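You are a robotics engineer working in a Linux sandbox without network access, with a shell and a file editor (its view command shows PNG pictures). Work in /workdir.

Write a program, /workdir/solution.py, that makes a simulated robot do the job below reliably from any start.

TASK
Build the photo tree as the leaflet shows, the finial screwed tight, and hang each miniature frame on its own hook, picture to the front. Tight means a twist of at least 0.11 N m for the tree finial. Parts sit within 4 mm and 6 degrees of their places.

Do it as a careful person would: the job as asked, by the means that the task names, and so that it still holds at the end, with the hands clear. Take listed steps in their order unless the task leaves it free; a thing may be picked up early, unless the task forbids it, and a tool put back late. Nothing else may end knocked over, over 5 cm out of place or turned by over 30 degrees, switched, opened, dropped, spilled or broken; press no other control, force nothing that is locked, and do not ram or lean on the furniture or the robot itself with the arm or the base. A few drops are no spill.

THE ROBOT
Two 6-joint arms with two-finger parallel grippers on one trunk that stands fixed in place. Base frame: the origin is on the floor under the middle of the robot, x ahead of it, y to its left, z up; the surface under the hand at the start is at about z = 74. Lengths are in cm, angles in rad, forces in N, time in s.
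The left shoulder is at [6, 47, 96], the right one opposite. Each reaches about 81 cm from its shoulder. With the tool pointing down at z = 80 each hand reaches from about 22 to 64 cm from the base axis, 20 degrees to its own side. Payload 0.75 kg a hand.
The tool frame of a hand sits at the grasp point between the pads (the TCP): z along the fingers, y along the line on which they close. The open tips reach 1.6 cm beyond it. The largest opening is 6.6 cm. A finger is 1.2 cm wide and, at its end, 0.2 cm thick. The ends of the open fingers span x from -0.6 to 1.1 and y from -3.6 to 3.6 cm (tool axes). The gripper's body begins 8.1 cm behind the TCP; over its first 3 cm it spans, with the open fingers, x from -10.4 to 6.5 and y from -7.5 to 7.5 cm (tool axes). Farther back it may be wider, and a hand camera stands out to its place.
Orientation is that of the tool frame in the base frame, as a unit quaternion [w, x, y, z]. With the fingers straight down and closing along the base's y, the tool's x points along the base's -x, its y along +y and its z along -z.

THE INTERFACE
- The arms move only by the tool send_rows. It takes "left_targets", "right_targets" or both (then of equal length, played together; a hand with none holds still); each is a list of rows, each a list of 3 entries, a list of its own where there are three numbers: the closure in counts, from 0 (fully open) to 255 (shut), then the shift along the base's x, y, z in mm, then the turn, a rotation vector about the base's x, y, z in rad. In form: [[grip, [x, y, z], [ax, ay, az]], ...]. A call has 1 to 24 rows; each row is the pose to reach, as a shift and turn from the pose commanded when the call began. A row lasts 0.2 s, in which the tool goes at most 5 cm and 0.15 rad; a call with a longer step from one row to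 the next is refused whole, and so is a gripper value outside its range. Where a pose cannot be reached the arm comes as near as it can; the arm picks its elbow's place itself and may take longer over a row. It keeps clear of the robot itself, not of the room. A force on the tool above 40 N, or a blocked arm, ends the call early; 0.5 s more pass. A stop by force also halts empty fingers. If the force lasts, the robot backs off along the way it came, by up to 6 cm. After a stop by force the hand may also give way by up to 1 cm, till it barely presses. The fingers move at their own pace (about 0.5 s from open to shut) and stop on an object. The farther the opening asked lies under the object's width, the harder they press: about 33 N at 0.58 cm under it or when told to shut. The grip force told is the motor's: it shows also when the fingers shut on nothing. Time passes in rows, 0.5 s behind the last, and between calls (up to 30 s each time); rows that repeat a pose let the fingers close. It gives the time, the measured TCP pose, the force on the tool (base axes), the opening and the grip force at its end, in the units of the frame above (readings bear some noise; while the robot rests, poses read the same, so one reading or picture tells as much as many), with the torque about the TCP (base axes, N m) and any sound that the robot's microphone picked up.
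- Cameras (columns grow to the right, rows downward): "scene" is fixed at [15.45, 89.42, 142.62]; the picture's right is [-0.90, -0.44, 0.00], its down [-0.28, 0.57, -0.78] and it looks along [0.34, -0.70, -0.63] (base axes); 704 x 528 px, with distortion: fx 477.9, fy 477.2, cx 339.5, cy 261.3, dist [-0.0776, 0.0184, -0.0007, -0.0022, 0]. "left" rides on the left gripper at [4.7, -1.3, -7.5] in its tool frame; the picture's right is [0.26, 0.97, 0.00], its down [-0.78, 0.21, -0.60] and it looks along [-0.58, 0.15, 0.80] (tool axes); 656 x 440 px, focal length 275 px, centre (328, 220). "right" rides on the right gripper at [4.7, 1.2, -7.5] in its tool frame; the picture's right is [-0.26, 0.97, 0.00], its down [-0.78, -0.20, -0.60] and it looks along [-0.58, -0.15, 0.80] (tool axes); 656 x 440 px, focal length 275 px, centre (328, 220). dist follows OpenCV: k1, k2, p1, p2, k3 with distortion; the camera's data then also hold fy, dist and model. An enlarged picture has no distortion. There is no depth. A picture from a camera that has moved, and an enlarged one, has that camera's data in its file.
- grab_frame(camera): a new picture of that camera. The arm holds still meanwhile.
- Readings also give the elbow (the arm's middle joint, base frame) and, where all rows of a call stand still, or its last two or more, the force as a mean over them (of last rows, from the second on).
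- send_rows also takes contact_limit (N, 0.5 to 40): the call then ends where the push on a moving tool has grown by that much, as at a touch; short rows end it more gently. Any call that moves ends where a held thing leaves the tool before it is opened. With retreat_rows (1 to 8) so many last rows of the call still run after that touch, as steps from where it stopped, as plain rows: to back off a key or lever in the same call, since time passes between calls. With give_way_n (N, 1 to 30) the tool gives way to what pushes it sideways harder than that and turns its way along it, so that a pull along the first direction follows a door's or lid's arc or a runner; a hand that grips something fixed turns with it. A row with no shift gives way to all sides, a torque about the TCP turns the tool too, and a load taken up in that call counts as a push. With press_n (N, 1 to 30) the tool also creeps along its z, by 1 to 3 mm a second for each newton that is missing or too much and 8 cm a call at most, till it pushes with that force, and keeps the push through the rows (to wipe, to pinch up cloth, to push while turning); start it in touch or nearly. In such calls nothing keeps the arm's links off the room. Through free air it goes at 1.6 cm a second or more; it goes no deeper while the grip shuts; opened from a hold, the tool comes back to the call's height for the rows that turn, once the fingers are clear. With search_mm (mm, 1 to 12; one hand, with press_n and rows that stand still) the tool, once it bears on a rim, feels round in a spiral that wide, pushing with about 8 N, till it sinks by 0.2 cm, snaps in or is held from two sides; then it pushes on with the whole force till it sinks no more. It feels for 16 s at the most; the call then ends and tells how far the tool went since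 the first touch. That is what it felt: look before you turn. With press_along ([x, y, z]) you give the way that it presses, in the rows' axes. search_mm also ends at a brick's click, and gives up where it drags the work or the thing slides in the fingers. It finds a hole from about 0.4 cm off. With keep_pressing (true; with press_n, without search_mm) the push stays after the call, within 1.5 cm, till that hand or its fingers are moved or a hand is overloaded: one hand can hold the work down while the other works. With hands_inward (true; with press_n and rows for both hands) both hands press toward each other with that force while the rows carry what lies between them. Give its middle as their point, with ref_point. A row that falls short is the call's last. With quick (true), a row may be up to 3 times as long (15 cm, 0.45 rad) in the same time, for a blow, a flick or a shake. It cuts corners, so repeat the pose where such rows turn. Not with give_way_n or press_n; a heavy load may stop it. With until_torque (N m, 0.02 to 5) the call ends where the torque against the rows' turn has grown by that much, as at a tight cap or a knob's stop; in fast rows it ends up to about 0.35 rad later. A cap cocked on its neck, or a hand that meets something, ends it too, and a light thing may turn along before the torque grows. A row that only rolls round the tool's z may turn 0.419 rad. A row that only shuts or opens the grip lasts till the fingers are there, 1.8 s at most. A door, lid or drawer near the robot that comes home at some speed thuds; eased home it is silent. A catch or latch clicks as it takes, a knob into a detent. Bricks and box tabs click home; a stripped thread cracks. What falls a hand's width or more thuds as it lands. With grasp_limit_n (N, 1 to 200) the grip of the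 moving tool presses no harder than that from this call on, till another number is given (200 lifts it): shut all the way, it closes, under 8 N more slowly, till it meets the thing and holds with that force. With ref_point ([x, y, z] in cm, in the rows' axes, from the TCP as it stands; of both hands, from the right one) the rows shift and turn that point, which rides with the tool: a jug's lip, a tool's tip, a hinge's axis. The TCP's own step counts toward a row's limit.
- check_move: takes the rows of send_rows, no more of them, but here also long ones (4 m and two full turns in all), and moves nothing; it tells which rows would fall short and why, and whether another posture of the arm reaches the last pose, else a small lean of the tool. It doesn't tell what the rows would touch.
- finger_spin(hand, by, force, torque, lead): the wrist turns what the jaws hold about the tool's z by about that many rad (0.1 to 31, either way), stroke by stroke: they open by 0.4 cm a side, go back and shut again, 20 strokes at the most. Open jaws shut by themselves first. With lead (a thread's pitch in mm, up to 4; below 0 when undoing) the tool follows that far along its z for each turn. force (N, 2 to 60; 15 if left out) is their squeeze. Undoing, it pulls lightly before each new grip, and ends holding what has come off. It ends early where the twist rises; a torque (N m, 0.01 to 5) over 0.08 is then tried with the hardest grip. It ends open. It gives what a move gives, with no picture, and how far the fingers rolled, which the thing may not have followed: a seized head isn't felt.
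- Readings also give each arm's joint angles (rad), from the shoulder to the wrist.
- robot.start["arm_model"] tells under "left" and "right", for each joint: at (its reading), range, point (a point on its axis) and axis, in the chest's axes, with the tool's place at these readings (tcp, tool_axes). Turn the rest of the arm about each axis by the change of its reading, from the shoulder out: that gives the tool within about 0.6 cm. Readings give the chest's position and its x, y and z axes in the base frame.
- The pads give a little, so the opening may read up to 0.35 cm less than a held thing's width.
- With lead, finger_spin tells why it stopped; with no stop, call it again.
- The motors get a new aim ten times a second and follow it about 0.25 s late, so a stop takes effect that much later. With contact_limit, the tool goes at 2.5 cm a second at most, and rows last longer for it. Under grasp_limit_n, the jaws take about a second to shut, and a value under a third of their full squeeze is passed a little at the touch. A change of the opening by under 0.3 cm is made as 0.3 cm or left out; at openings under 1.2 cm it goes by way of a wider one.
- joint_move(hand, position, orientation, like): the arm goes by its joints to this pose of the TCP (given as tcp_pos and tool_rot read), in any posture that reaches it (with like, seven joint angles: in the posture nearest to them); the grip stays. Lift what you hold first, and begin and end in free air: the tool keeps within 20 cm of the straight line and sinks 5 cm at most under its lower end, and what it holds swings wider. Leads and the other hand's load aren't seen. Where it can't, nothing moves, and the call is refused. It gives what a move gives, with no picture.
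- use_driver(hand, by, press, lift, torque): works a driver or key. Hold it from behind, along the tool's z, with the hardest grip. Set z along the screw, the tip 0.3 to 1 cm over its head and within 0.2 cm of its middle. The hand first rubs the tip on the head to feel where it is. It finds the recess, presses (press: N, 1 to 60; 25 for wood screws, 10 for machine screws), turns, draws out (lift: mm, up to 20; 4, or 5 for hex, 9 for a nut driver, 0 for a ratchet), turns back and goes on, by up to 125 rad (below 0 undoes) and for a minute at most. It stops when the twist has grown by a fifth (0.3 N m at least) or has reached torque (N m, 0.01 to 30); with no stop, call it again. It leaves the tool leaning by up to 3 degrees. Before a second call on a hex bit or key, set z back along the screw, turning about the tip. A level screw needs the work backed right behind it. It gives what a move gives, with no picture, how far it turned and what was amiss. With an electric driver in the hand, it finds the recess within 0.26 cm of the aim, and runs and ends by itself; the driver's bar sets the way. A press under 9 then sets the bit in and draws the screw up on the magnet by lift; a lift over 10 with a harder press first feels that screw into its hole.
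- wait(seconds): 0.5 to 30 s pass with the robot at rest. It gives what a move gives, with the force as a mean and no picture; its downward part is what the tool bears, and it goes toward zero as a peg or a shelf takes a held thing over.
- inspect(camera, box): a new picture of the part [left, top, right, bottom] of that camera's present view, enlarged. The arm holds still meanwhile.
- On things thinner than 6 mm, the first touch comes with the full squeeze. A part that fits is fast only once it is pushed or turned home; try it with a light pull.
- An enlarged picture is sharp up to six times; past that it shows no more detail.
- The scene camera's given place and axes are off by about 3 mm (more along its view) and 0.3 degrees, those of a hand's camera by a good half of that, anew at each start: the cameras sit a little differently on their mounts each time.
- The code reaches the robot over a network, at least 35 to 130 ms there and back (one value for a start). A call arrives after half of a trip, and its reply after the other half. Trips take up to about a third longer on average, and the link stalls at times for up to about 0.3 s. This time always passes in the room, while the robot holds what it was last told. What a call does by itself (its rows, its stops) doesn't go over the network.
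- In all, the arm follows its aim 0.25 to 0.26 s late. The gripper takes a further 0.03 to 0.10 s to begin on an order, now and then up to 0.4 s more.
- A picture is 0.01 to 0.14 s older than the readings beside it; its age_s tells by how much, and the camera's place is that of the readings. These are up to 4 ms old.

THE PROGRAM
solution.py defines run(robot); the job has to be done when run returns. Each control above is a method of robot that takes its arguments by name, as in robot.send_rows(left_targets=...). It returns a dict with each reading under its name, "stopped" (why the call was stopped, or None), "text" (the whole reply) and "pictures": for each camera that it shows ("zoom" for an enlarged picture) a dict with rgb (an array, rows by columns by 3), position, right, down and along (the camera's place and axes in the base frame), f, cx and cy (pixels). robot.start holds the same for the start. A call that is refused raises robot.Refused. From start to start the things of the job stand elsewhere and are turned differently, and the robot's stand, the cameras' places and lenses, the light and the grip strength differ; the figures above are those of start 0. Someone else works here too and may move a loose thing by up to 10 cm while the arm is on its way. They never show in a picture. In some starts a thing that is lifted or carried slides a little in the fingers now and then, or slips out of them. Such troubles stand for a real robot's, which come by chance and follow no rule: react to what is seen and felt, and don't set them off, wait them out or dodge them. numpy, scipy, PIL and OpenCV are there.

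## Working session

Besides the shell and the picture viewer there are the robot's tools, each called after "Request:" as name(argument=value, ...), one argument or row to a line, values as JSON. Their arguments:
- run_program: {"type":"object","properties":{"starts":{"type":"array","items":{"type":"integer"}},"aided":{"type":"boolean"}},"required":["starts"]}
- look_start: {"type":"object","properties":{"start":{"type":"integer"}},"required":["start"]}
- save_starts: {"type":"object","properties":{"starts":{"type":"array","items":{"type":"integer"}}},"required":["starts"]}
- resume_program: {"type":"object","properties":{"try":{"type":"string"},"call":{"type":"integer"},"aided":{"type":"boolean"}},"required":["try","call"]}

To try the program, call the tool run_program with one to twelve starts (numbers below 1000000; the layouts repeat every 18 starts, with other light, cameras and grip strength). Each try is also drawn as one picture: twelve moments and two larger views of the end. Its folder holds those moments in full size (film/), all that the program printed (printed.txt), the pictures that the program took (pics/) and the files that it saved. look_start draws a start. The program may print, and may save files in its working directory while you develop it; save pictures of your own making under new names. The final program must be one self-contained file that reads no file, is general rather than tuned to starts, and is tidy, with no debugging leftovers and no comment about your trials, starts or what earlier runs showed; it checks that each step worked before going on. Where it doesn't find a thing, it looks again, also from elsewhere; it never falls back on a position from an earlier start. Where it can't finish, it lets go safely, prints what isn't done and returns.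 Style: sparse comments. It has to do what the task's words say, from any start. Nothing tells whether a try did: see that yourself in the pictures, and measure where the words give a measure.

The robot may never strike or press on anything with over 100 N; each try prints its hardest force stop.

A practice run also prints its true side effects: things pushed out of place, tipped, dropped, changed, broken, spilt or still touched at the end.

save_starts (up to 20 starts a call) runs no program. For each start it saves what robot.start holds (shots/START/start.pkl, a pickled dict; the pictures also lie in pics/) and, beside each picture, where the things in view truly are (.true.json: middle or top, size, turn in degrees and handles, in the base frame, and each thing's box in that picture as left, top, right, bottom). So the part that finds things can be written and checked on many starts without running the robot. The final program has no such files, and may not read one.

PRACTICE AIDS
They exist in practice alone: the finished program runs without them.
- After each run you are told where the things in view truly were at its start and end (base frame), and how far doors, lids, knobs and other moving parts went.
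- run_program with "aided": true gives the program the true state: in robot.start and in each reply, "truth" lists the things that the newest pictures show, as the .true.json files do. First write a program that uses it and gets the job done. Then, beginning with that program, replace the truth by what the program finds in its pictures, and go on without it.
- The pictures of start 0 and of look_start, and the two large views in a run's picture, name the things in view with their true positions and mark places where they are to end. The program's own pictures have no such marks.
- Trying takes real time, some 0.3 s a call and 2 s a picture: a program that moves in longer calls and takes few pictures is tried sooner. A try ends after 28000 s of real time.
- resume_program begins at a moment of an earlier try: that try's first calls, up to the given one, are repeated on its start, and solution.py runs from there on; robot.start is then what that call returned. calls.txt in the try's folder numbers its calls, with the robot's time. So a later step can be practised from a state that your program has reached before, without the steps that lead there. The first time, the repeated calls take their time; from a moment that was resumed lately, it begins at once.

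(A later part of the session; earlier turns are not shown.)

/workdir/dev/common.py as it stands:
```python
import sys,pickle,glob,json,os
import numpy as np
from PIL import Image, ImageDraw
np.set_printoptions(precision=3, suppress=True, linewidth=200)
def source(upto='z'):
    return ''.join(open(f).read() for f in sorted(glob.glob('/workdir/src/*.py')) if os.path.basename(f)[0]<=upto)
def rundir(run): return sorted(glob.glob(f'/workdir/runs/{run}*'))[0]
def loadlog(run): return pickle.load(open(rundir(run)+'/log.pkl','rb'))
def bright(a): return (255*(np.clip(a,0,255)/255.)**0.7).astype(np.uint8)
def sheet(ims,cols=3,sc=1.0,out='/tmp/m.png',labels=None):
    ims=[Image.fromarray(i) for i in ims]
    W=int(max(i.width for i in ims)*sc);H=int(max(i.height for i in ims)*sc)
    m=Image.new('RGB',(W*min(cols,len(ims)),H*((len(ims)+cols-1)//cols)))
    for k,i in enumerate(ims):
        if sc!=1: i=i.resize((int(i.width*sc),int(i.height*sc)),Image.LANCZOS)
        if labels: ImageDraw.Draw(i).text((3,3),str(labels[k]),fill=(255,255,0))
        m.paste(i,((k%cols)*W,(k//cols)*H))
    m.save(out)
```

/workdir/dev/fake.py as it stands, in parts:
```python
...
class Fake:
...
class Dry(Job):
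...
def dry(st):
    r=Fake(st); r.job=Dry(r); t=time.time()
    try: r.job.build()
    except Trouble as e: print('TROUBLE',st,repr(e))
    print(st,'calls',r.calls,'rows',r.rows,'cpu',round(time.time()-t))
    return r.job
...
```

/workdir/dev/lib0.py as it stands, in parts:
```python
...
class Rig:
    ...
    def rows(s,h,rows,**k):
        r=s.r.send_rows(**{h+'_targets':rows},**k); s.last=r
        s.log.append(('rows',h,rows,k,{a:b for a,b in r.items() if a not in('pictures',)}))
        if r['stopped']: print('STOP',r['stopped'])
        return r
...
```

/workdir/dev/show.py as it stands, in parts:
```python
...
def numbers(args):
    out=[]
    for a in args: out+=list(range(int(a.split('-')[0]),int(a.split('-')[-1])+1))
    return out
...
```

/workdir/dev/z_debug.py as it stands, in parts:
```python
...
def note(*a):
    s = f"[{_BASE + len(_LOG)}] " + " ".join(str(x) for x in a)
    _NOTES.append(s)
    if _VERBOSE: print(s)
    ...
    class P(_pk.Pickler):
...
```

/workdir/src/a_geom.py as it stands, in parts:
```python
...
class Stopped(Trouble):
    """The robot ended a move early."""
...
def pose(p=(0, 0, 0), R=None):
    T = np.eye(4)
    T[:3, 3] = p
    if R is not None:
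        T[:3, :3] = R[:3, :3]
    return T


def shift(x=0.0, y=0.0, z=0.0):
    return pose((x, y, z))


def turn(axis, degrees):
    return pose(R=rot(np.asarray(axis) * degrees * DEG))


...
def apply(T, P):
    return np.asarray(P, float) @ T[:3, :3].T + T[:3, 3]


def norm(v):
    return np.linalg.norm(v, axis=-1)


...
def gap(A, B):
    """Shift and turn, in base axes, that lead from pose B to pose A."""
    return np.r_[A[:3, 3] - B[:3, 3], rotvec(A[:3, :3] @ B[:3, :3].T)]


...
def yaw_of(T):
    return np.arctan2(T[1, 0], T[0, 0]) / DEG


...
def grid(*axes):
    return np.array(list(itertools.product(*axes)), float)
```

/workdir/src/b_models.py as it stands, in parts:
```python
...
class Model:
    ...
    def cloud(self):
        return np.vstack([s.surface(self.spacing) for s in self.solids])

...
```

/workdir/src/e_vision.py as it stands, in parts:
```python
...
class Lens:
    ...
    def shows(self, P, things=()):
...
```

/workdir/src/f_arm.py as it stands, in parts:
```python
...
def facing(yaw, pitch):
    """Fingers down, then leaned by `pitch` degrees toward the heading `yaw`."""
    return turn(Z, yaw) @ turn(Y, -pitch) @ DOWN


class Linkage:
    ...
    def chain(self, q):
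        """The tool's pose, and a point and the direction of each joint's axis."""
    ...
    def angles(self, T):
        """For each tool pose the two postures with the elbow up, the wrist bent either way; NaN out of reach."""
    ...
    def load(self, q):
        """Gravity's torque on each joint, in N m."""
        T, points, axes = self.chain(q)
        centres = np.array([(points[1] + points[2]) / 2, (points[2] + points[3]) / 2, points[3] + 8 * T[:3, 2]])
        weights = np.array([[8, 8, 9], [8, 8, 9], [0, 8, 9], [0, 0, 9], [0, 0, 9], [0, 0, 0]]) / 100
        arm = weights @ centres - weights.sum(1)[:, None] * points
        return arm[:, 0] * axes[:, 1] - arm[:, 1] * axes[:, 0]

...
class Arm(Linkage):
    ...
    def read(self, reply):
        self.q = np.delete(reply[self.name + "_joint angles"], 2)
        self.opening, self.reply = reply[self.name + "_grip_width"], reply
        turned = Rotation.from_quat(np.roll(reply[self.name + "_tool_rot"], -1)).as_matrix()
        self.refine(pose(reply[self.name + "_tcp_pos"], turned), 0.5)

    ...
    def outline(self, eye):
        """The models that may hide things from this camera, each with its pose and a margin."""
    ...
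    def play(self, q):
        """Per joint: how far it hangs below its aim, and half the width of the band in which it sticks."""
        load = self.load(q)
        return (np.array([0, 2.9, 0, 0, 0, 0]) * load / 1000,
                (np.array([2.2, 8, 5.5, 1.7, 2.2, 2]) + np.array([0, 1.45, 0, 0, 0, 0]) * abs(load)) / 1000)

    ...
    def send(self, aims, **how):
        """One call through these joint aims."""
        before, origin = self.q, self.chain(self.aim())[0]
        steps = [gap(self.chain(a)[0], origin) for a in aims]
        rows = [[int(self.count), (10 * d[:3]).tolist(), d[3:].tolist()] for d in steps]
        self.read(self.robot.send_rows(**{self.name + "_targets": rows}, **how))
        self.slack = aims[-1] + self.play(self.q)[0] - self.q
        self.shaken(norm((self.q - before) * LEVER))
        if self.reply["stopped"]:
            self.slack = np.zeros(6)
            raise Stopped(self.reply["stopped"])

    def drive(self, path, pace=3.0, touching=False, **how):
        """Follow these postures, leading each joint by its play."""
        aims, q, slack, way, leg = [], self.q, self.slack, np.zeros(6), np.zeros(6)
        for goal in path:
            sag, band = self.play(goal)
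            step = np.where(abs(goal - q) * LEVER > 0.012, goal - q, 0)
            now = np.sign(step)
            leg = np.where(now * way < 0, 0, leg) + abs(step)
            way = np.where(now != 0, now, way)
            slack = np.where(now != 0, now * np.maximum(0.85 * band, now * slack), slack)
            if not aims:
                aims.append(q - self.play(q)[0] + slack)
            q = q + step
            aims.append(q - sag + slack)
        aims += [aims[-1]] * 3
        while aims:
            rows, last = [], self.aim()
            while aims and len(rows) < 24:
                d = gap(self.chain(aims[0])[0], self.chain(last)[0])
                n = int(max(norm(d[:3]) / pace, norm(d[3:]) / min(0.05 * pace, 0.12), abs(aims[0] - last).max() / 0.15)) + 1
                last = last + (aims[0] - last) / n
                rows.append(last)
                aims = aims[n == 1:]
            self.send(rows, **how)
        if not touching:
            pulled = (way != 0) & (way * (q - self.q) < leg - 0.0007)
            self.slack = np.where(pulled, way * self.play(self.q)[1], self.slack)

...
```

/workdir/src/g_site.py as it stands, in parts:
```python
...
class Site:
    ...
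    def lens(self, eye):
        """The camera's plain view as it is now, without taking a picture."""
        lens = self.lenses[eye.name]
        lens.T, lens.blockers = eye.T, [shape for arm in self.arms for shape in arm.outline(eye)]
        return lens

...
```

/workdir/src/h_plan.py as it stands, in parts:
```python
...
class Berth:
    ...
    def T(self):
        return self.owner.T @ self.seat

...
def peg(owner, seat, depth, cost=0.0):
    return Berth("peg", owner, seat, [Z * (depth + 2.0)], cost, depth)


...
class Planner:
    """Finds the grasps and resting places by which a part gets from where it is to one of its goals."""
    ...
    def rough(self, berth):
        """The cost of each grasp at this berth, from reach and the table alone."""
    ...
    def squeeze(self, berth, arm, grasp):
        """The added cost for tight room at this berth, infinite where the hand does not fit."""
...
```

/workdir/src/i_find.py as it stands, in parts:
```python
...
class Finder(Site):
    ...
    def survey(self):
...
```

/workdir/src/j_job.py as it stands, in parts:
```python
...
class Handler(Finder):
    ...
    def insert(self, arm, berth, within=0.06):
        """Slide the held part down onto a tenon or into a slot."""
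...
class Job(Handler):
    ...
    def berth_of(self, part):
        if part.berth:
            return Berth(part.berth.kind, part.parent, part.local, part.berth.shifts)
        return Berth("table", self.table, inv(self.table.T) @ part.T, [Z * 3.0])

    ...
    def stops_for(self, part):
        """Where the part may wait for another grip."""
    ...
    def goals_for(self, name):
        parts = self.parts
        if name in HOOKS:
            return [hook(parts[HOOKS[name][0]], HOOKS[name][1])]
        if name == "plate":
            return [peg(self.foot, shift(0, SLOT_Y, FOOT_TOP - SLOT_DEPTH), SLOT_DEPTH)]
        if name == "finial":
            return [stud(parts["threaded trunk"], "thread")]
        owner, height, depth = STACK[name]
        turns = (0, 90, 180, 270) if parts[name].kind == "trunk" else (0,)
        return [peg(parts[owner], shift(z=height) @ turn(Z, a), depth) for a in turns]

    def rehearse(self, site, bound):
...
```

```bash
cd /workdir && cat > /tmp/t2.py <<'E'
import sys; sys.path.insert(0,'/workdir/dev')
import fake
from fake import *
fake._VERBOSE=False
j=dry(4); print([n for n in fake._NOTES if 'site' in n]); print(j.foot.T)
part=j.parts['red']; P=Planner(j,part)
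for b in [j.berth_of(part)]+j.goals_for('red')+j.stops_for(part):
    r=P.rough(b); ok=[(arm.name[0],round(float(np.degrees(np.arctan2(g.T[1,2],-g.T[2,2])))),g.T[0,1].round()) for i,(arm,g) in enumerate(P.options) if np.isfinite(r[i]) and np.isfinite(P.squeeze(b,arm,g))]
    print(b.kind,b.T[:3,3].round(1),' '.join(sorted({f'{a}{p}{"+" if s<0 else "-"}' for a,p,s in ok})))
E
python3 /tmp/t2.py
```

```text
TROUBLE 4 Trouble('no way to handle the red')
4 calls 171 rows 1306 cpu 28
['[0] site 36.5 4.0 12.0 22.4', '[0] site 36.5 4.0 20.0 24.8', '[0] site 36.5 6.0 12.0 25.2', '[0] site 36.5 6.0 20.0 27.2', '[0] site 36.5 8.0 12.0 25.3', '[0] site 36.5 8.0 20.0 28.4', '[0] site 38.0 4.0 12.0 22.9', '[0] site 38.0 4.0 20.0 25.2', '[0] site 38.0 6.0 12.0 70.9', '[0] site 38.0 6.0 20.0 27.5', '[0] site 39.5 6.0 12.0 71.0', '[0] site 39.5 6.0 20.0 75.1', '[0] site 41.0 6.0 12.0 62.4', '[0] site 41.0 6.0 20.0 64.0']
[[ 0.21  0.98  0.   36.5 ]
 [-0.98  0.21  0.    4.  ]
 [ 0.    0.    1.   74.  ]
 [ 0.    0.    0.    1.  ]]
table [ 42.1 -39.9  74.6] r-12+ r-18+ r-24+ r-30+ r-36+ r-42+ r-6+ r0+ r12+ r18+ r18- r24+ r24- r36+ r36- r42+ r42- r48+ r48- r54+ r54- r6+ r60+ r60- r66+
hook [49.9  8.2 77.5] l30+ l30- l36+ l36- l42+ l42- l48+ l48- l54+ l54- l60+ l60- l66+ l66- l72+ l78+ l84+ l90+
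hook [49.9  8.2 77.5] l30+ l30- l36+ l36- l42+ l42- l48+ l48- l54+ l54- l60+ l60- l66+ l66- l72+ l78+ l84+ l90+
hook [22.5  2.4 77.5] l30- l36+ l42+ l48+
hook [45.5  7.2 85. ] l30+ l30- l36+ l36- l42+ l42- l48+ l48- l54+ l54- l60+ l60- l66+ l66- l72+ l72- l78+ l78- l84+ l84- l90+ l90-
hook [26.9  3.3 85. ] l30+ l30- l36+ l36- l42+ l42- l48+ l48- l54+ l54- l60+ l60- l66+ l66- l72+ l72- l78+ l78- l84+ l84- l90+ l90-
hook [41.1  6.3 92.5] l36- l42- l48+ l48- l54+ l54- l60+ l60- l66+ l66- l72+ l72- l78+ l78- l84+ l84- l90+ l90-
hook [31.3  4.2 92.5] l36- l42- l48+ l48- l54+ l54- l60+ l60- l66+ l66- l72+ l72- l78+ l78- l84+ l84- l90+ l90-
peg [ 42.1 -39.9  74.6] r-12+ r-18+ r-24+ r-30+ r-36+ r-42+ r-6+ r0+ r12+ r18+ r18- r24+ r24- r36+ r36- r42+ r42- r48+ r48- r54+ r54- r6+ r60+ r60- r66+
peg [ 42.1 -39.9  74.6] r-12- r-18+ r-18- r-24+ r-24- r-36+ r-36- r-42+ r-42- r-48+ r-48- r-54+ r-54- r-6- r-60+ r-60- r-66- r0- r12- r18- r24- r30- r36- r42- r6-
```

```bash
cd /workdir && python3 - <<'E'
s=open('src/j_job.py').read()
s=s.replace('''        turns = (0, 90, 180, 270) if parts[name].kind == "trunk" else (0,)
        return [peg(parts[owner], shift(z=height) @ turn(Z, a), depth) for a in turns]
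''','''        square = 90 * round((yaw_of(self.foot.T) - yaw_of(parts[owner].T)) / 90)
        turns = (0, 90, 180, 270) if parts[name].kind == "trunk" else (0,)
        return [peg(parts[owner], shift(z=height) @ turn(Z, square + a), depth, 3 * (a > 0)) for a in turns]
''')
open('src/j_job.py','w').write(s)
E
python3 dev/fake.py 4 | grep -e plan -e TROUB -e calls -e Error -e '] foot' | awk 'NR%2==0' | tail -n 40;  python3 dev/make.py 4
```

```text
[0] plan lower trunk left goal [ 0.    1.    0.    0.42 -0.   -0.91] 0.3
[0] plan long left goal [ 0.  1.  0.  0.  0. -1.] 0.3
[0] plan upper trunk left goal [ 0.    1.    0.    0.42 -0.   -0.91] 0.3
[0] plan middle left goal [ 0.  1.  0.  0.  0. -1.] 0.3
[0] plan threaded trunk left goal [ 0.    1.    0.    0.42 -0.   -0.91] 0.3
[0] plan short left goal [ 0.    1.    0.    0.17  0.   -0.98] 0.3
[0] plan plate right goal [-1.    0.    0.    0.    0.67 -0.74] 4.2
[0] plan finial left goal [ 1.  0.  0.  0.  0. -1.] 2.9
[0] plan red right ('hook', array([33.3, 13. , 85. ])) [-1.    0.    0.    0.    0.74 -0.67] 6.3Traceback (most recent call last):
  File "/workdir/dev/fake.py", line 36, in <module>
    for st in sys.argv[1:]: dry(int(st))
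                            ~~~^^^^^^^^^
  File "/workdir/dev/fake.py", line 31, in dry
    try: r.job.build()
         ~~~~~~~~~~~^^
  File "<string>", line 1486, in build
  File "<string>", line 1373, in bring
  File "<string>", line 1338, in set_down
  File "<string>", line 1330, in hang
  File "<string>", line 1289, in approach
  File "<string>", line 989, in travel
  File "<string>", line 787, in drive
  File "/workdir/dev/fake.py", line 21, in send
    def send(a,aims,**k): a.robot.aims=aims; _send(a,aims,**k)
                                             ~~~~~^^^^^^^^^^^^
  File "<string>", line 757, in send
  File "/workdir/dev/fake.py", line 13, in send_rows
    d=np.r_[np.array(r[1])/10,r[2]]; assert norm((d-last)[:3])<5 and norm(rotvec(rot(d[3:])@rot(last[3:]).T))<0.15; last=d
                                            ^^^^^^^^^^^^^^^^^^^^^^^^^^^^^^^^^^^^^^^^^^^^^^^^^^^^^^^^^^^^^^^^^^^^^^
AssertionError
```

```bash
cd /workdir && python3 - <<'E'
s=open('src/f_arm.py').read()
s=s.replace('''                d = gap(self.chain(aims[0])[0], self.chain(last)[0])
                n = int(max(norm(d[:3]) / pace, norm(d[3:]) / min(0.05 * pace, 0.12), abs(aims[0] - last).max() / 0.15)) + 1
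                last = last + (aims[0] - last) / n
''','''                n, over = 1, np.inf
                while over > 1:
                    step = (aims[0] - last) / n
                    d = gap(self.chain(last + step)[0], self.chain(last)[0])
                    over = max(norm(d[:3]) / pace, norm(d[3:]) / min(0.05 * pace, 0.12), abs(step).max() / 0.15)
                    n = int(n * over) + 1 if over > 1 else n
                last = last + step
''')
s=s.replace('''            raise Stopped(self.reply["stopped"])
''','''            raise Stopped(self.reply["stopped"])
        if abs(self.slack).max() > 0.4:
            note("ASTRAY", self.slack, self.q)  #D
            options = np.vstack([self.angles(self.chain(aims[-1])[0]), aims[-1]])
            self.slack = options[np.nanargmin(norm(options - self.q))] + self.play(self.q)[0] - self.q
            raise Stopped(f"the {self.name} arm took another posture")
''')
open('src/f_arm.py','w').write(s)
E
python3 dev/fake.py 4 | grep -e plan -e TROUB -e calls -e Error -e '] foot' | awk 'NR%2==0' | tail -n +9;  python3 dev/make.py 4
```

```text
[0] plan red right ('hook', array([33.3, 13. , 85. ])) [-1.    0.    0.    0.    0.74 -0.67] 6.3
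[0] plan red left goal [-1.    0.    0.    0.    0.67 -0.74] 0.6
[0] plan blue right goal [ 1.    0.    0.    0.    0.59 -0.81] 2.6
[0] plan green right goal [-1.    0.    0.    0.    0.74 -0.67] 1.7
[0] plan yellow right goal [-1.    0.    0.    0.    0.74 -0.67] 2.3
[0] plan white right goal [-1.    0.    0.    0.    0.87 -0.5 ] 2.3
[0] plan purple right goal [-1.    0.    0.    0.    0.87 -0.5 ] 2.6
4 calls 283 rows 2284 cpu 35
```

Request:
run_program(
  starts=[4],
)

```text
start 4: the program ran to its end; ended at 81 s after 35 calls; force stops 0; side effects: none; picture: runs/018_start4/film.png
truly, at the start (base frame, cm): plain trunk piece middle [49.8, 17.4, 79.1], turned -96.0 degrees; long branch middle [41.1, 36.9, 77.5], turned -6.0 degrees; plain trunk piece middle [42.8, 18.1, 79.1], turned -96.0 degrees; middle branch middle [44.5, 30.6, 77.5], turned -6.0 degrees; threaded trunk piece middle [35.8, 18.7, 78.8], turned -96.0 degrees; short branch middle [48.4, 24.1, 77.5], turned -6.0 degrees; title plate middle [33.6, -40.5, 76.0], turned -86.0 degrees; red miniature frame middle [42.1, -39.9, 78.6], turned -86.0 degrees; blue miniature frame middle [50.0, -31.0, 78.6], turned -86.0 degrees; green miniature frame middle [42.7, -48.2, 78.6], turned -86.0 degrees; yellow miniature frame middle [50.6, -39.3, 78.6], turned -86.0 degrees; white miniature frame middle [51.1, -47.6, 78.6], turned -86.0 degrees; purple miniature frame middle [41.5, -31.6, 78.6], turned -86.0 degrees; tree finial middle [27.7, 21.8, 76.1], turned 52.0 degrees; tree foot middle [45.0, -8.0, 75.8], turned -90.0 degrees; miniature board middle [41.1, -40.0, 74.8], turned -86.0 degrees
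truly, at the end (base frame, cm): plain trunk piece middle [49.8, 17.4, 79.1], turned -96.0 degrees; long branch middle [41.1, 36.9, 77.5], turned -6.0 degrees; plain trunk piece middle [42.8, 18.1, 79.1], turned -96.0 degrees; middle branch middle [44.5, 30.6, 77.5], turned -6.0 degrees; threaded trunk piece middle [35.8, 18.7, 78.8], turned -96.0 degrees; short branch middle [48.4, 24.1, 77.5], turned -6.0 degrees; title plate middle [33.6, -40.5, 76.0], turned -86.0 degrees; red miniature frame middle [42.1, -39.9, 78.6], turned -86.0 degrees; green miniature frame middle [42.7, -48.2, 78.6], turned -86.0 degrees; yellow miniature frame middle [50.6, -39.3, 78.6], turned -86.0 degrees; white miniature frame middle [51.1, -47.6, 78.6], turned -86.0 degrees; purple miniature frame middle [41.5, -31.6, 78.6], turned -86.0 degrees; tree finial middle [27.7, 21.8, 76.1], turned 52.0 degrees; tree foot middle [38.2, 1.0, 75.8], turned -68.0 degrees; branch board middle [40.2, 27.9, 75.4], turned -96.0 degrees; miniature board middle [41.1, -40.0, 74.8], turned -86.0 degrees
 File "solution.py", line 796, in drive
    self.send(rows, **how)
    ~~~~~~~~~^^^^^^^^^^^^^
  File "solution.py", line 762, in send
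    raise Stopped(self.reply["stopped"])
<run_path>.Stopped: stopped in row 22 (right hand): the held thing left the tool; the commanded pose is now the measured one

calls 35 wall 72 cpu 33
```

```bash
cd /workdir && grep -v site runs/018_start4/notes.txt | cut -c1-200 | head -20; cat > dev/calls.py <<'E'
import sys; sys.path.insert(0,'/workdir/dev')
from common import *
from show import numbers
base=pickle.load(open(rundir(sys.argv[1])+'/fits.pkl','rb'))[0]; _,log=loadlog(sys.argv[1])
for c in numbers(sys.argv[2:]):
    if not 0<=c-base-1<len(log): continue
    n,k,r=log[c-base-1]
    if n in('inspect','grab_frame'): print(c,n,k['camera']); continue
    h='left' if 'left_targets' in k or k.get('hand')=='left' else 'right'; rows=k.get(h+'_targets')
    print(c,n,h,f"t{r['t']}",(len(rows),rows[-1][0],np.round(rows[-1][1],1).tolist(),np.round(rows[-1][2],2).tolist()) if rows else k,{a:b for a,b in k.items() if 'targets' not in a} if rows else '','p',r[h+'_tcp_pos'],'F',r[h+'_wrist_force'],'M',r[h+'_ft_torque'],'w',r[h+'_grip_width'],r[h+'_grip_force'],r['stopped'] or '')
    if os.environ.get('T'): print(r['text'])
E
python3 dev/calls.py 018 28-35; T=1 python3 dev/calls.py 018 35
```

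```text
[9] fingers 0.94 [ 4.7  -1.34 -7.51] [ 23. -12.  11. -33. -35.  44.]
[13] fingers 0.95 [ 4.7  -1.35 -7.53] [ 19. -10.   8. -33. -39.  39.]
[17] fingers 0.82 [ 4.87  1.21 -7.81] [  8. -21.  14. -18. -28.   7.]
[21] fingers 0.79 [ 4.9   1.22 -7.87] [  6.  -6.   1. -19. -30.   3.]
[27] confirm foot 0.80 doubt 0.06
[31] confirm foot 0.74 doubt 0.05
[34] gripped foot 0.88 0.9 [-0.4  0.7 -0.2  0.2  0.1  0.1]
[35] Traceback (most recent call last):
  File "solution.py", line 1563, in run
    else: _run(_Rec(robot))
          ~~~~^^^^^^^^^^^^^
  File "solution.py", line 1506, in run
    Job(robot).build()
    ~~~~~~~~~~~~~~~~^^
  File "solution.py", line 1491, in build
    ~~~~~~~~~~~~~~^^^^^^^^^^^^^^^^^^^^
  File "solution.py", line 1477, in drag_foot
    arm.line(nudged(foot.T, gap(goal, foot.T) * (1, 1, 1, 0, 0, 1)) @ inv(foot.local), 0.8, touching=True)
    ~~~~~~~~^^^^^^^^^^^^^^^^^^^^^^^^^^^^^^^^^^^^^^^^^^^^^^^^^^^^^^^^^^^^^^^^^^^^^^^^^^^^^^^^^^^^^^^^^^^^^^
  File "solution.py", line 808, in line
28 send_rows right t69.9 (6, 158, [1.1, 7.7, -15.8], [0.0, -0.0, -0.0]) {} p [45.08, -9.27, 80.57] F [-11.3, -9.2, 4.0] M [-0.25, 0.23, 0.2] w 2.52 0.1 
29 grab_frame right
30 inspect right
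31 inspect scene
32 send_rows right t72.7 (6, 158, [1.1, 8.2, -21.9], [0.0, -0.0, 0.0]) {} p [45.11, -8.45, 78.3] F [-11.7, -10.4, 3.9] M [-0.22, 0.27, 0.18] w 2.52 0.2 
33 send_rows right t74.4 (5, 158, [0.4, 0.9, 0.9], [0.0, -0.0, -0.0]) {} p [45.11, -8.29, 78.37] F [-12.6, -9.2, 3.5] M [-0.14, 0.11, 0.09] w 2.52 0.1 
34 send_rows right t75.6 (2, 255, [0.0, 0.0, 0.0], [0.0, 0.0, 0.0]) {} p [45.16, -8.29, 78.37] F [-5.9, -5.0, 6.2] M [-0.09, 0.14, 0.01] w 0.88 30.2 
35 send_rows right t80.9 (23, 255, [-86.0, 119.0, 1.7], [-0.0, -0.0, 0.21]) {} p [36.91, 3.55, 78.51] F [-5.4, -6.1, 0.9] M [0.14, -0.16, -0.05] w 0.0 20.7 stopped in row 22 (right hand): the held thing left the tool; the commanded pose is now the measured one
35 send_rows right t80.9 (23, 255, [-86.0, 119.0, 1.7], [-0.0, -0.0, 0.21]) {} p [36.91, 3.55, 78.51] F [-5.4, -6.1, 0.9] M [0.14, -0.16, -0.05] w 0.0 20.7 stopped in row 22 (right hand): the held thing left the tool; the commanded pose is now the measured one
t: 80.9
left_tcp_pos: [20.76, 43.63, 106.25]
left_tool_rot: [-0.018, 0.015, 1.0, -0.012]
left_wrist_force: [0.7, 0.4, 0.8]
left_mean force: [3.36, -0.36, -0.65]
left_ft_torque: [-0.02, 0.27, -0.01]
left_grip_width: 2.03
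left_grip_force: 0.1
left_joint angles: [0.185, -0.675, 0.0, 2.143, 0.03, 1.705, 0.157]
left_elbow: [-7.8, 49.62, 123.09]
right_tcp_pos: [36.91, 3.55, 78.51]
right_tool_rot: [-0.102, 0.763, -0.622, -0.144]
right_wrist_force: [-5.4, -6.1, 0.9]
right_mean force: [-12.43, -16.18, 2.97]
right_ft_torque: [0.14, -0.16, -0.05]
right_grip_width: 0.0
right_grip_force: 20.7
right_joint angles: [0.93, 0.915, 0.0, 1.082, 0.342, 0.953, -1.018]
right_elbow: [22.39, -25.01, 109.61]
right joints allow a turn about the tool's z of: [4.014, -1.92]
chest position: [0.0, 0.01, 96.0]
chest axes: [[1.0, 0.0, 0.0], [0.0, 1.0, 0.0], [0.0, 0.0, 1.0]]
stopped in row 22 (right hand): the held thing left the tool; the commanded pose is now the measured one
```

View /workdir/runs/018_start4/film.png

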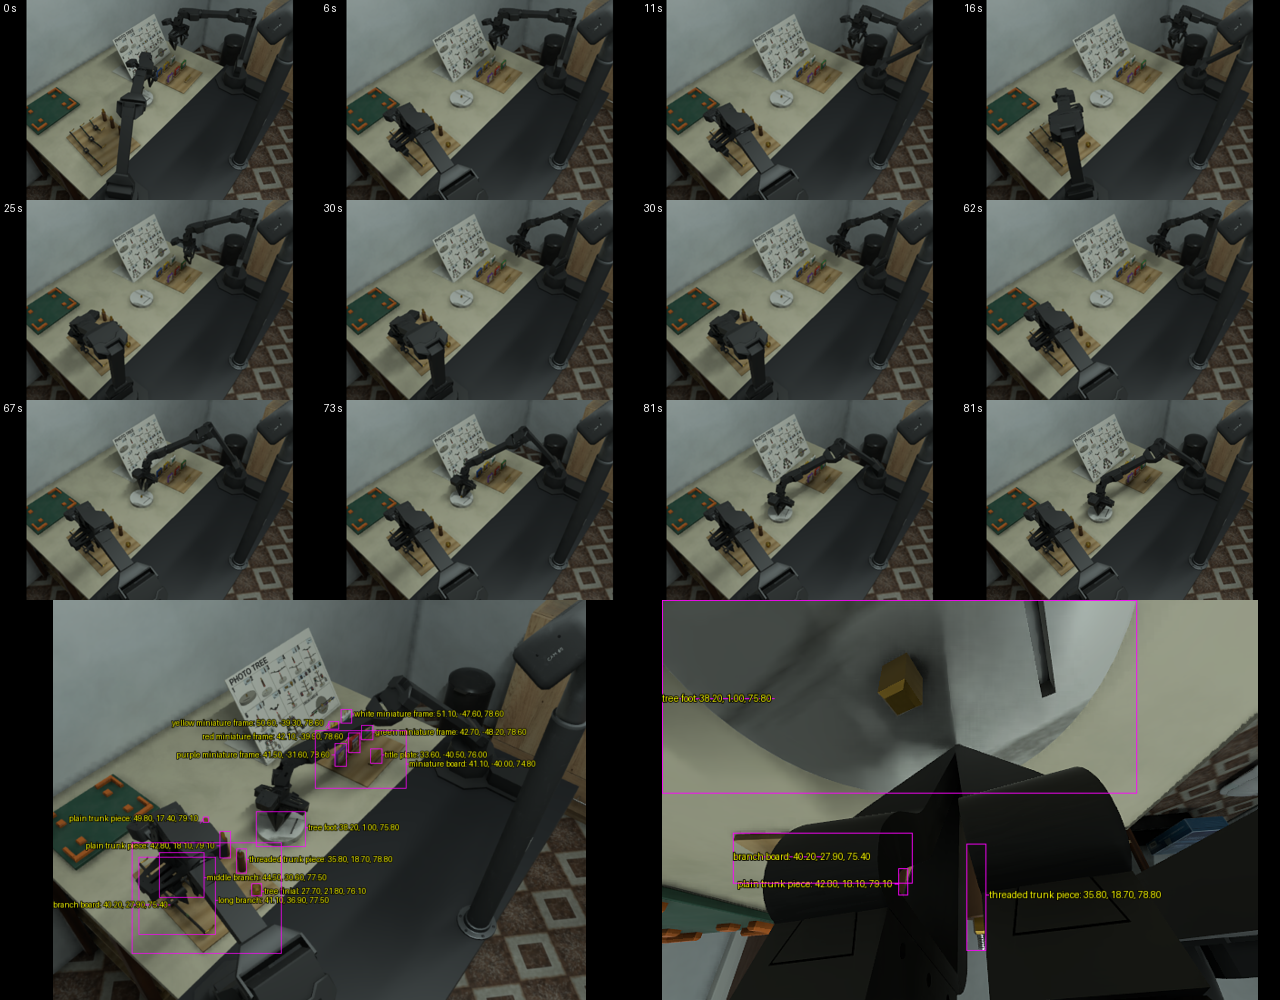

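```bash
cd /workdir && cat > /tmp/t.py <<'E'
import sys; sys.path.insert(0,'/workdir/dev')
import fake
from fake import *
fake._VERBOSE=False
for s in range(36):
    r=Fake(s); j=r.job=Dry(r); j.park=lambda a:0; j.survey(); out=[]
    for rest,yaw in (((21,44,106),0),((12,29,106),-70),((7,27,104),-85),((16,32,112),-55)):
        for a in j.arms:
            a.q=a.angles(pose(np.array(rest)*(1,a.side,1))@facing(yaw*a.side,0))[0]; a.frames=None
        L=j.lens(j.scene)
        out.append(','.join(f'{t.name[:3]}{v:.1f}' for t in j.things for v in [L.shows(apply(t.T,t.model.cloud[::5])).mean()] if v<0.8) or '-')
    print(s,j.scene.T[:3,3].round(),' | '.join(out[1:]))
E
python3 /tmp/t.py
```

```text
0 [ 15.  89. 143.] - | - | -
1 [ -4. -68. 195.] - | - | foo0.3
2 [-22. -75. 191.] low0.3,thr0.0 | - | foo0.3,low0.6,upp0.0,sho0.0
3 [-14.  76. 195.] fra0.8,pla0.0 | - | fra0.4,pur0.0,red0.0,blu0.7,yel0.2
4 [-29.  71. 184.] foo0.0,bra0.4,low0.0,thr0.0,lon0.5,mid0.6,fin0.4 | foo0.5,bra0.4,low0.5,thr0.0,lon0.4,mid0.6,fin0.0 | foo0.5,bra0.4,low0.0,upp0.0,thr0.0,lon0.6,mid0.6,sho0.5
5 [ -7.  65. 195.] - | - | foo0.7
6 [-32. -86. 224.] - | - | foo0.8
7 [ 21. -59. 165.] - | - | -
8 [ -6. -60. 195.] - | - | foo0.6,fra0.7,pla0.0
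9 [-19. -76. 181.] bra0.7,low0.0,thr0.0,sho0.7,fin0.6 | fra0.8,pla0.5,fin0.0 | foo0.1,bra0.7,low0.1,upp0.0,mid0.7,sho0.2
10 [-11. -81. 182.] bra0.8,thr0.1,mid0.4,fin0.0 | - | foo0.6,bra0.5,low0.0,upp0.0,thr0.0,lon0.8,mid0.8,sho0.6,fin0.0
11 [ 23. -75. 149.] - | - | -
12 [  2. -85. 206.] - | - | -
13 [ 13. -56. 170.] - | - | -
14 [  13. -116.  191.] - | - | -
15 [ 13. -70. 158.] - | - | lon0.7
16 [-13.  66. 174.] fra0.2,pur0.0,red0.0,gre0.2,yel0.1,whi0.4,pla0.2,fin0.6 | bra0.7,fra0.7,pla0.0,lon0.4,fin0.0 | foo0.1,fra0.6,pur0.1,blu0.0,yel0.0
17 [-43.  97. 171.] foo0.2,bra0.8,fra0.6,low0.0,upp0.0,thr0.0,pur0.0,red0.5,blu0.0,yel0.0,sho0.4,fin0.0 | foo0.4,bra0.7,fra0.1,low0.0,upp0.0,thr0.0,pur0.0,red0.0,gre0.0,blu0.0,yel0.0,whi0.0,pla0.4,sho0.4,fin0.0 | foo0.1,low0.6,thr0.1,blu0.2,fin0.0
18 [  4.  82. 145.] - | - | pla0.8
19 [ 13. -48. 170.] - | - | -
20 [ -37. -117.  203.] bra0.5,low0.5,thr0.0,lon0.5,mid0.3,fin0.0 | bra0.6,thr0.5,lon0.8,fin0.0 | bra0.4,low0.0,upp0.2,thr0.0,lon0.7,mid0.3,sho0.8,fin0.4
21 [ 23. -49. 160.] - | - | -
22 [ -11. -100.  233.] - | - | thr0.6
23 [-62. -97. 182.] foo0.2,fra0.4,upp0.7,pur0.0,red0.0,blu0.0,yel0.0,pla0.0,sho0.0 | foo0.3,bra0.7,fra0.4,low0.0,upp0.0,thr0.1,pur0.0,red0.0,blu0.0,yel0.0,pla0.0,sho0.0 | fra0.4,pur0.0,red0.0,blu0.0,yel0.8,pla0.0,sho0.1
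24 [ 10. -57. 164.] - | - | bra0.7,fin0.0
25 [ -55. -102.  191.] foo0.0,fra0.4,low0.7,upp0.0,pur0.0,red0.0,blu0.0,yel0.7,pla0.0,sho0.1 | foo0.0,bra0.5,fra0.3,low0.0,upp0.1,thr0.0,pur0.0,red0.0,blu0.0,yel0.0,pla0.0,mid0.4,sho0.3,fin0.0 | foo0.3,fra0.6,pur0.0,red0.6,pla0.0
26 [   8. -118.  113.] - | - | -
27 [ -2. -85. 181.] fin0.6 | - | bra0.4,thr0.0,lon0.3,mid0.5,fin0.0
28 [ -6. -86. 179.] bra0.7,mid0.3,fin0.5 | - | bra0.3,low0.0,thr0.0,lon0.3,mid0.2,fin0.0
29 [-28. -81. 169.] foo0.0,bra0.5,fra0.4,low0.0,upp0.0,thr0.2,pur0.1,red0.0,pla0.0,lon0.7,mid0.4,sho0.0,fin0.0 | foo0.0,bra0.2,fra0.2,low0.0,upp0.6,thr0.0,pur0.0,red0.0,gre0.5,blu0.0,yel0.1,pla0.0,lon0.4,mid0.2,fin0.0 | foo0.0,bra0.8,fra0.7,low0.0,upp0.0,pla0.0,sho0.0,fin0.0
30 [  7.  51. 165.] - | - | -
31 [ -6. -62. 154.] bra0.2,low0.3,thr0.0,lon0.1,mid0.3,fin0.0 | bra0.8,pla0.5 | foo0.5,bra0.2,low0.0,upp0.0,thr0.0,lon0.7,mid0.1,sho0.0,fin0.0
32 [-18. -89. 175.] bra0.7,lon0.7,fin0.1 | - | bra0.3,low0.6,thr0.0,lon0.3,mid0.3,fin0.0
33 [  13. -116.  159.] - | - | -
34 [ -9. -82. 182.] fin0.8 | - | foo0.2,bra0.8,low0.1,upp0.1,pur0.3,sho0.1
35 [-29. 104. 232.] - | - | foo0.6,pur0.5,blu0.4
```

```bash
cd /workdir && cat > /tmp/t.py <<'E'
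import sys; sys.path.insert(0,'/workdir/dev')
import fake
from fake import *
fake._VERBOSE=False
area=np.vstack([grid(np.arange(28,70,4),np.arange(-50,56,4),[77]),grid([36,40],np.arange(-10,25,4),np.arange(76,104,3))])
for s in range(36):
    r=Fake(s); j=r.job=Dry(r); j.park=lambda a:0; j.survey(); out=[]
    for fam in ([(-0.75,2.25,1.64)],[(-1.3,2.75,1.1)],[(-1.45,2.85,0.5)]):
        ch=[]
        for a in j.arms:
            best=[]
            for h in (1.4,0.7,0,-0.7,-1.4):
                for j2,j3,j5 in fam:
                    a.q=np.array([h,j2,j3,0,j5,0]); a.frames=None; L=j.lens(j.scene); L.blockers=a.outline(j.scene)
                    best.append((L.shows(area).mean()-0.002*abs(h),tuple(a.q)))
            a.q=np.array(max(best)[1]); a.frames=None; ch.append(a.q[0])
        L=j.lens(j.scene)
        out.append(f'{ch[0]},{ch[1]} '+','.join(f'{t.name[:3]}{v:.1f}' for t in j.things for v in [L.shows(apply(t.T,t.model.cloud[::5])).mean()] if v<0.7))
    print(s,j.scene.T[:3,3].round(),round(L.f),' | '.join(out))
for q in ((0,-0.75,2.25,0,1.64,0),(0,-1.3,2.75,0,1.1,0),(0,-1.45,2.85,0,0.5,0)): T,p,_=j.left.chain(np.array(q)); print(T[:3,3],p[2],p[3])
E
python3 /tmp/t.py
```

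```text
0 [ 15.  89. 143.] 478 1.4,0.0  | 0.7,0.0  | 1.4,0.0 
1 [ -4. -68. 195.] 674 0.0,1.4  | 0.0,-0.7  | 0.0,1.4 
2 [-22. -75. 191.] 674 0.0,-1.4  | 0.0,1.4  | 0.0,-1.4 
3 [-14.  76. 195.] 670 -1.4,0.0  | 1.4,0.0  | 1.4,0.0 
4 [-29.  71. 184.] 674 0.0,0.0 bra0.2,lon0.3,mid0.0,sho0.0,fin0.0 | 1.4,0.0 fin0.0 | -1.4,0.0 
5 [ -7.  65. 195.] 674 1.4,0.0  | 1.4,0.0  | 1.4,0.0 
6 [-32. -86. 224.] 674 0.0,-1.4  | 0.0,1.4  | 0.0,-1.4 
7 [ 21. -59. 165.] 513 0.0,-0.7  | 0.0,0.0  | 0.0,0.0 
8 [ -6. -60. 195.] 674 0.0,1.4  | 0.0,-0.7  | 0.0,1.4 
9 [-19. -76. 181.] 674 0.0,-1.4 pla0.2 | 0.0,1.4  | 0.0,-1.4 
10 [-11. -81. 182.] 674 0.0,-1.4  | 0.0,1.4  | 0.0,1.4 
11 [ 23. -75. 149.] 547 0.0,1.4  | 0.0,0.0  | 0.0,0.7 
12 [  2. -85. 206.] 562 0.0,1.4  | 0.0,0.7  | 0.0,1.4 
13 [ 13. -56. 170.] 484 0.0,1.4  | 0.0,0.7  | 0.0,-0.7 
14 [  13. -116.  191.] 674 0.0,1.4  | 0.0,0.0  | 0.0,0.7 
15 [ 13. -70. 158.] 547 0.0,1.4  | 0.0,0.7  | 0.0,1.4 
16 [-13.  66. 174.] 498 -1.4,0.0 bra0.6,lon0.0,fin0.0 | 1.4,0.0  | -1.4,0.0 
17 [-43.  97. 171.] 674 0.7,0.0 foo0.0,fin0.0 | 0.7,0.0 foo0.0,thr0.0,fin0.0 | 0.0,0.0 foo0.5,low0.0,upp0.5,thr0.0,sho0.0,fin0.2
18 [  4.  82. 145.] 497 1.4,0.0  | 1.4,0.0  | 1.4,0.0 
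19 [ 13. -48. 170.] 531 0.0,-0.7  | 0.0,0.0  | 0.0,0.0 
20 [ -37. -117.  203.] 674 0.0,-1.4 pla0.2 | 0.0,1.4  | 0.0,1.4 
21 [ 23. -49. 160.] 552 0.0,0.0  | 0.0,0.0  | 0.0,0.0 
22 [ -11. -100.  233.] 674 0.0,1.4  | 0.0,1.4  | 0.0,1.4 
23 [-62. -97. 182.] 674 0.0,0.7 foo0.6,fra0.6,pur0.0,pla0.0 | 0.0,0.7 fra0.7,pur0.1,pla0.3 | 0.0,0.7 pur0.0,pla0.6
24 [ 10. -57. 164.] 531 0.0,1.4  | 0.0,0.7  | 0.0,-0.7 
25 [ -55. -102.  191.] 674 0.0,0.7 foo0.3,pur0.3 | 0.0,0.7 pla0.0 | 0.0,0.0 fra0.3,pur0.0,red0.1,gre0.5,blu0.0,pla0.0
26 [   8. -118.  113.] 674 0.0,0.7  | 0.0,1.4  | 0.0,0.7 
27 [ -2. -85. 181.] 674 0.0,1.4  | 0.0,1.4  | 0.0,1.4 
28 [ -6. -86. 179.] 674 0.0,-1.4  | 0.0,1.4  | 0.0,1.4 
29 [-28. -81. 169.] 674 0.0,0.0 foo0.2,fra0.5,pur0.0,red0.0,blu0.0,yel0.0 | 0.0,0.7 pla0.6 | 0.0,-1.4 
30 [  7.  51. 165.] 529 -0.7,0.0  | -0.7,0.0  | -0.7,0.0 
31 [ -6. -62. 154.] 574 0.0,-1.4  | 0.0,1.4  | 0.0,-1.4 
32 [-18. -89. 175.] 674 0.0,-1.4  | 0.0,1.4  | 0.0,-1.4 
33 [  13. -116.  159.] 674 0.0,1.4  | 0.0,0.7  | 0.0,1.4 
34 [ -9. -82. 182.] 674 0.0,-1.4  | 0.0,1.4  | 0.0,1.4 
35 [-29. 104. 232.] 674 -1.4,0.0 lon0.7 | 1.4,0.0  | 1.4,0.0 
[ 19.86  47.   104.16] [-10.09  47.   122.01] [ 19.83  47.   124.13]
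[19.6 47.  96.8] [-21.31  47.   109.76] [  8.47  47.   113.38]
[ 25.4   47.   104.17] [-23.06  47.   105.53] [  6.5   47.   110.63]
```

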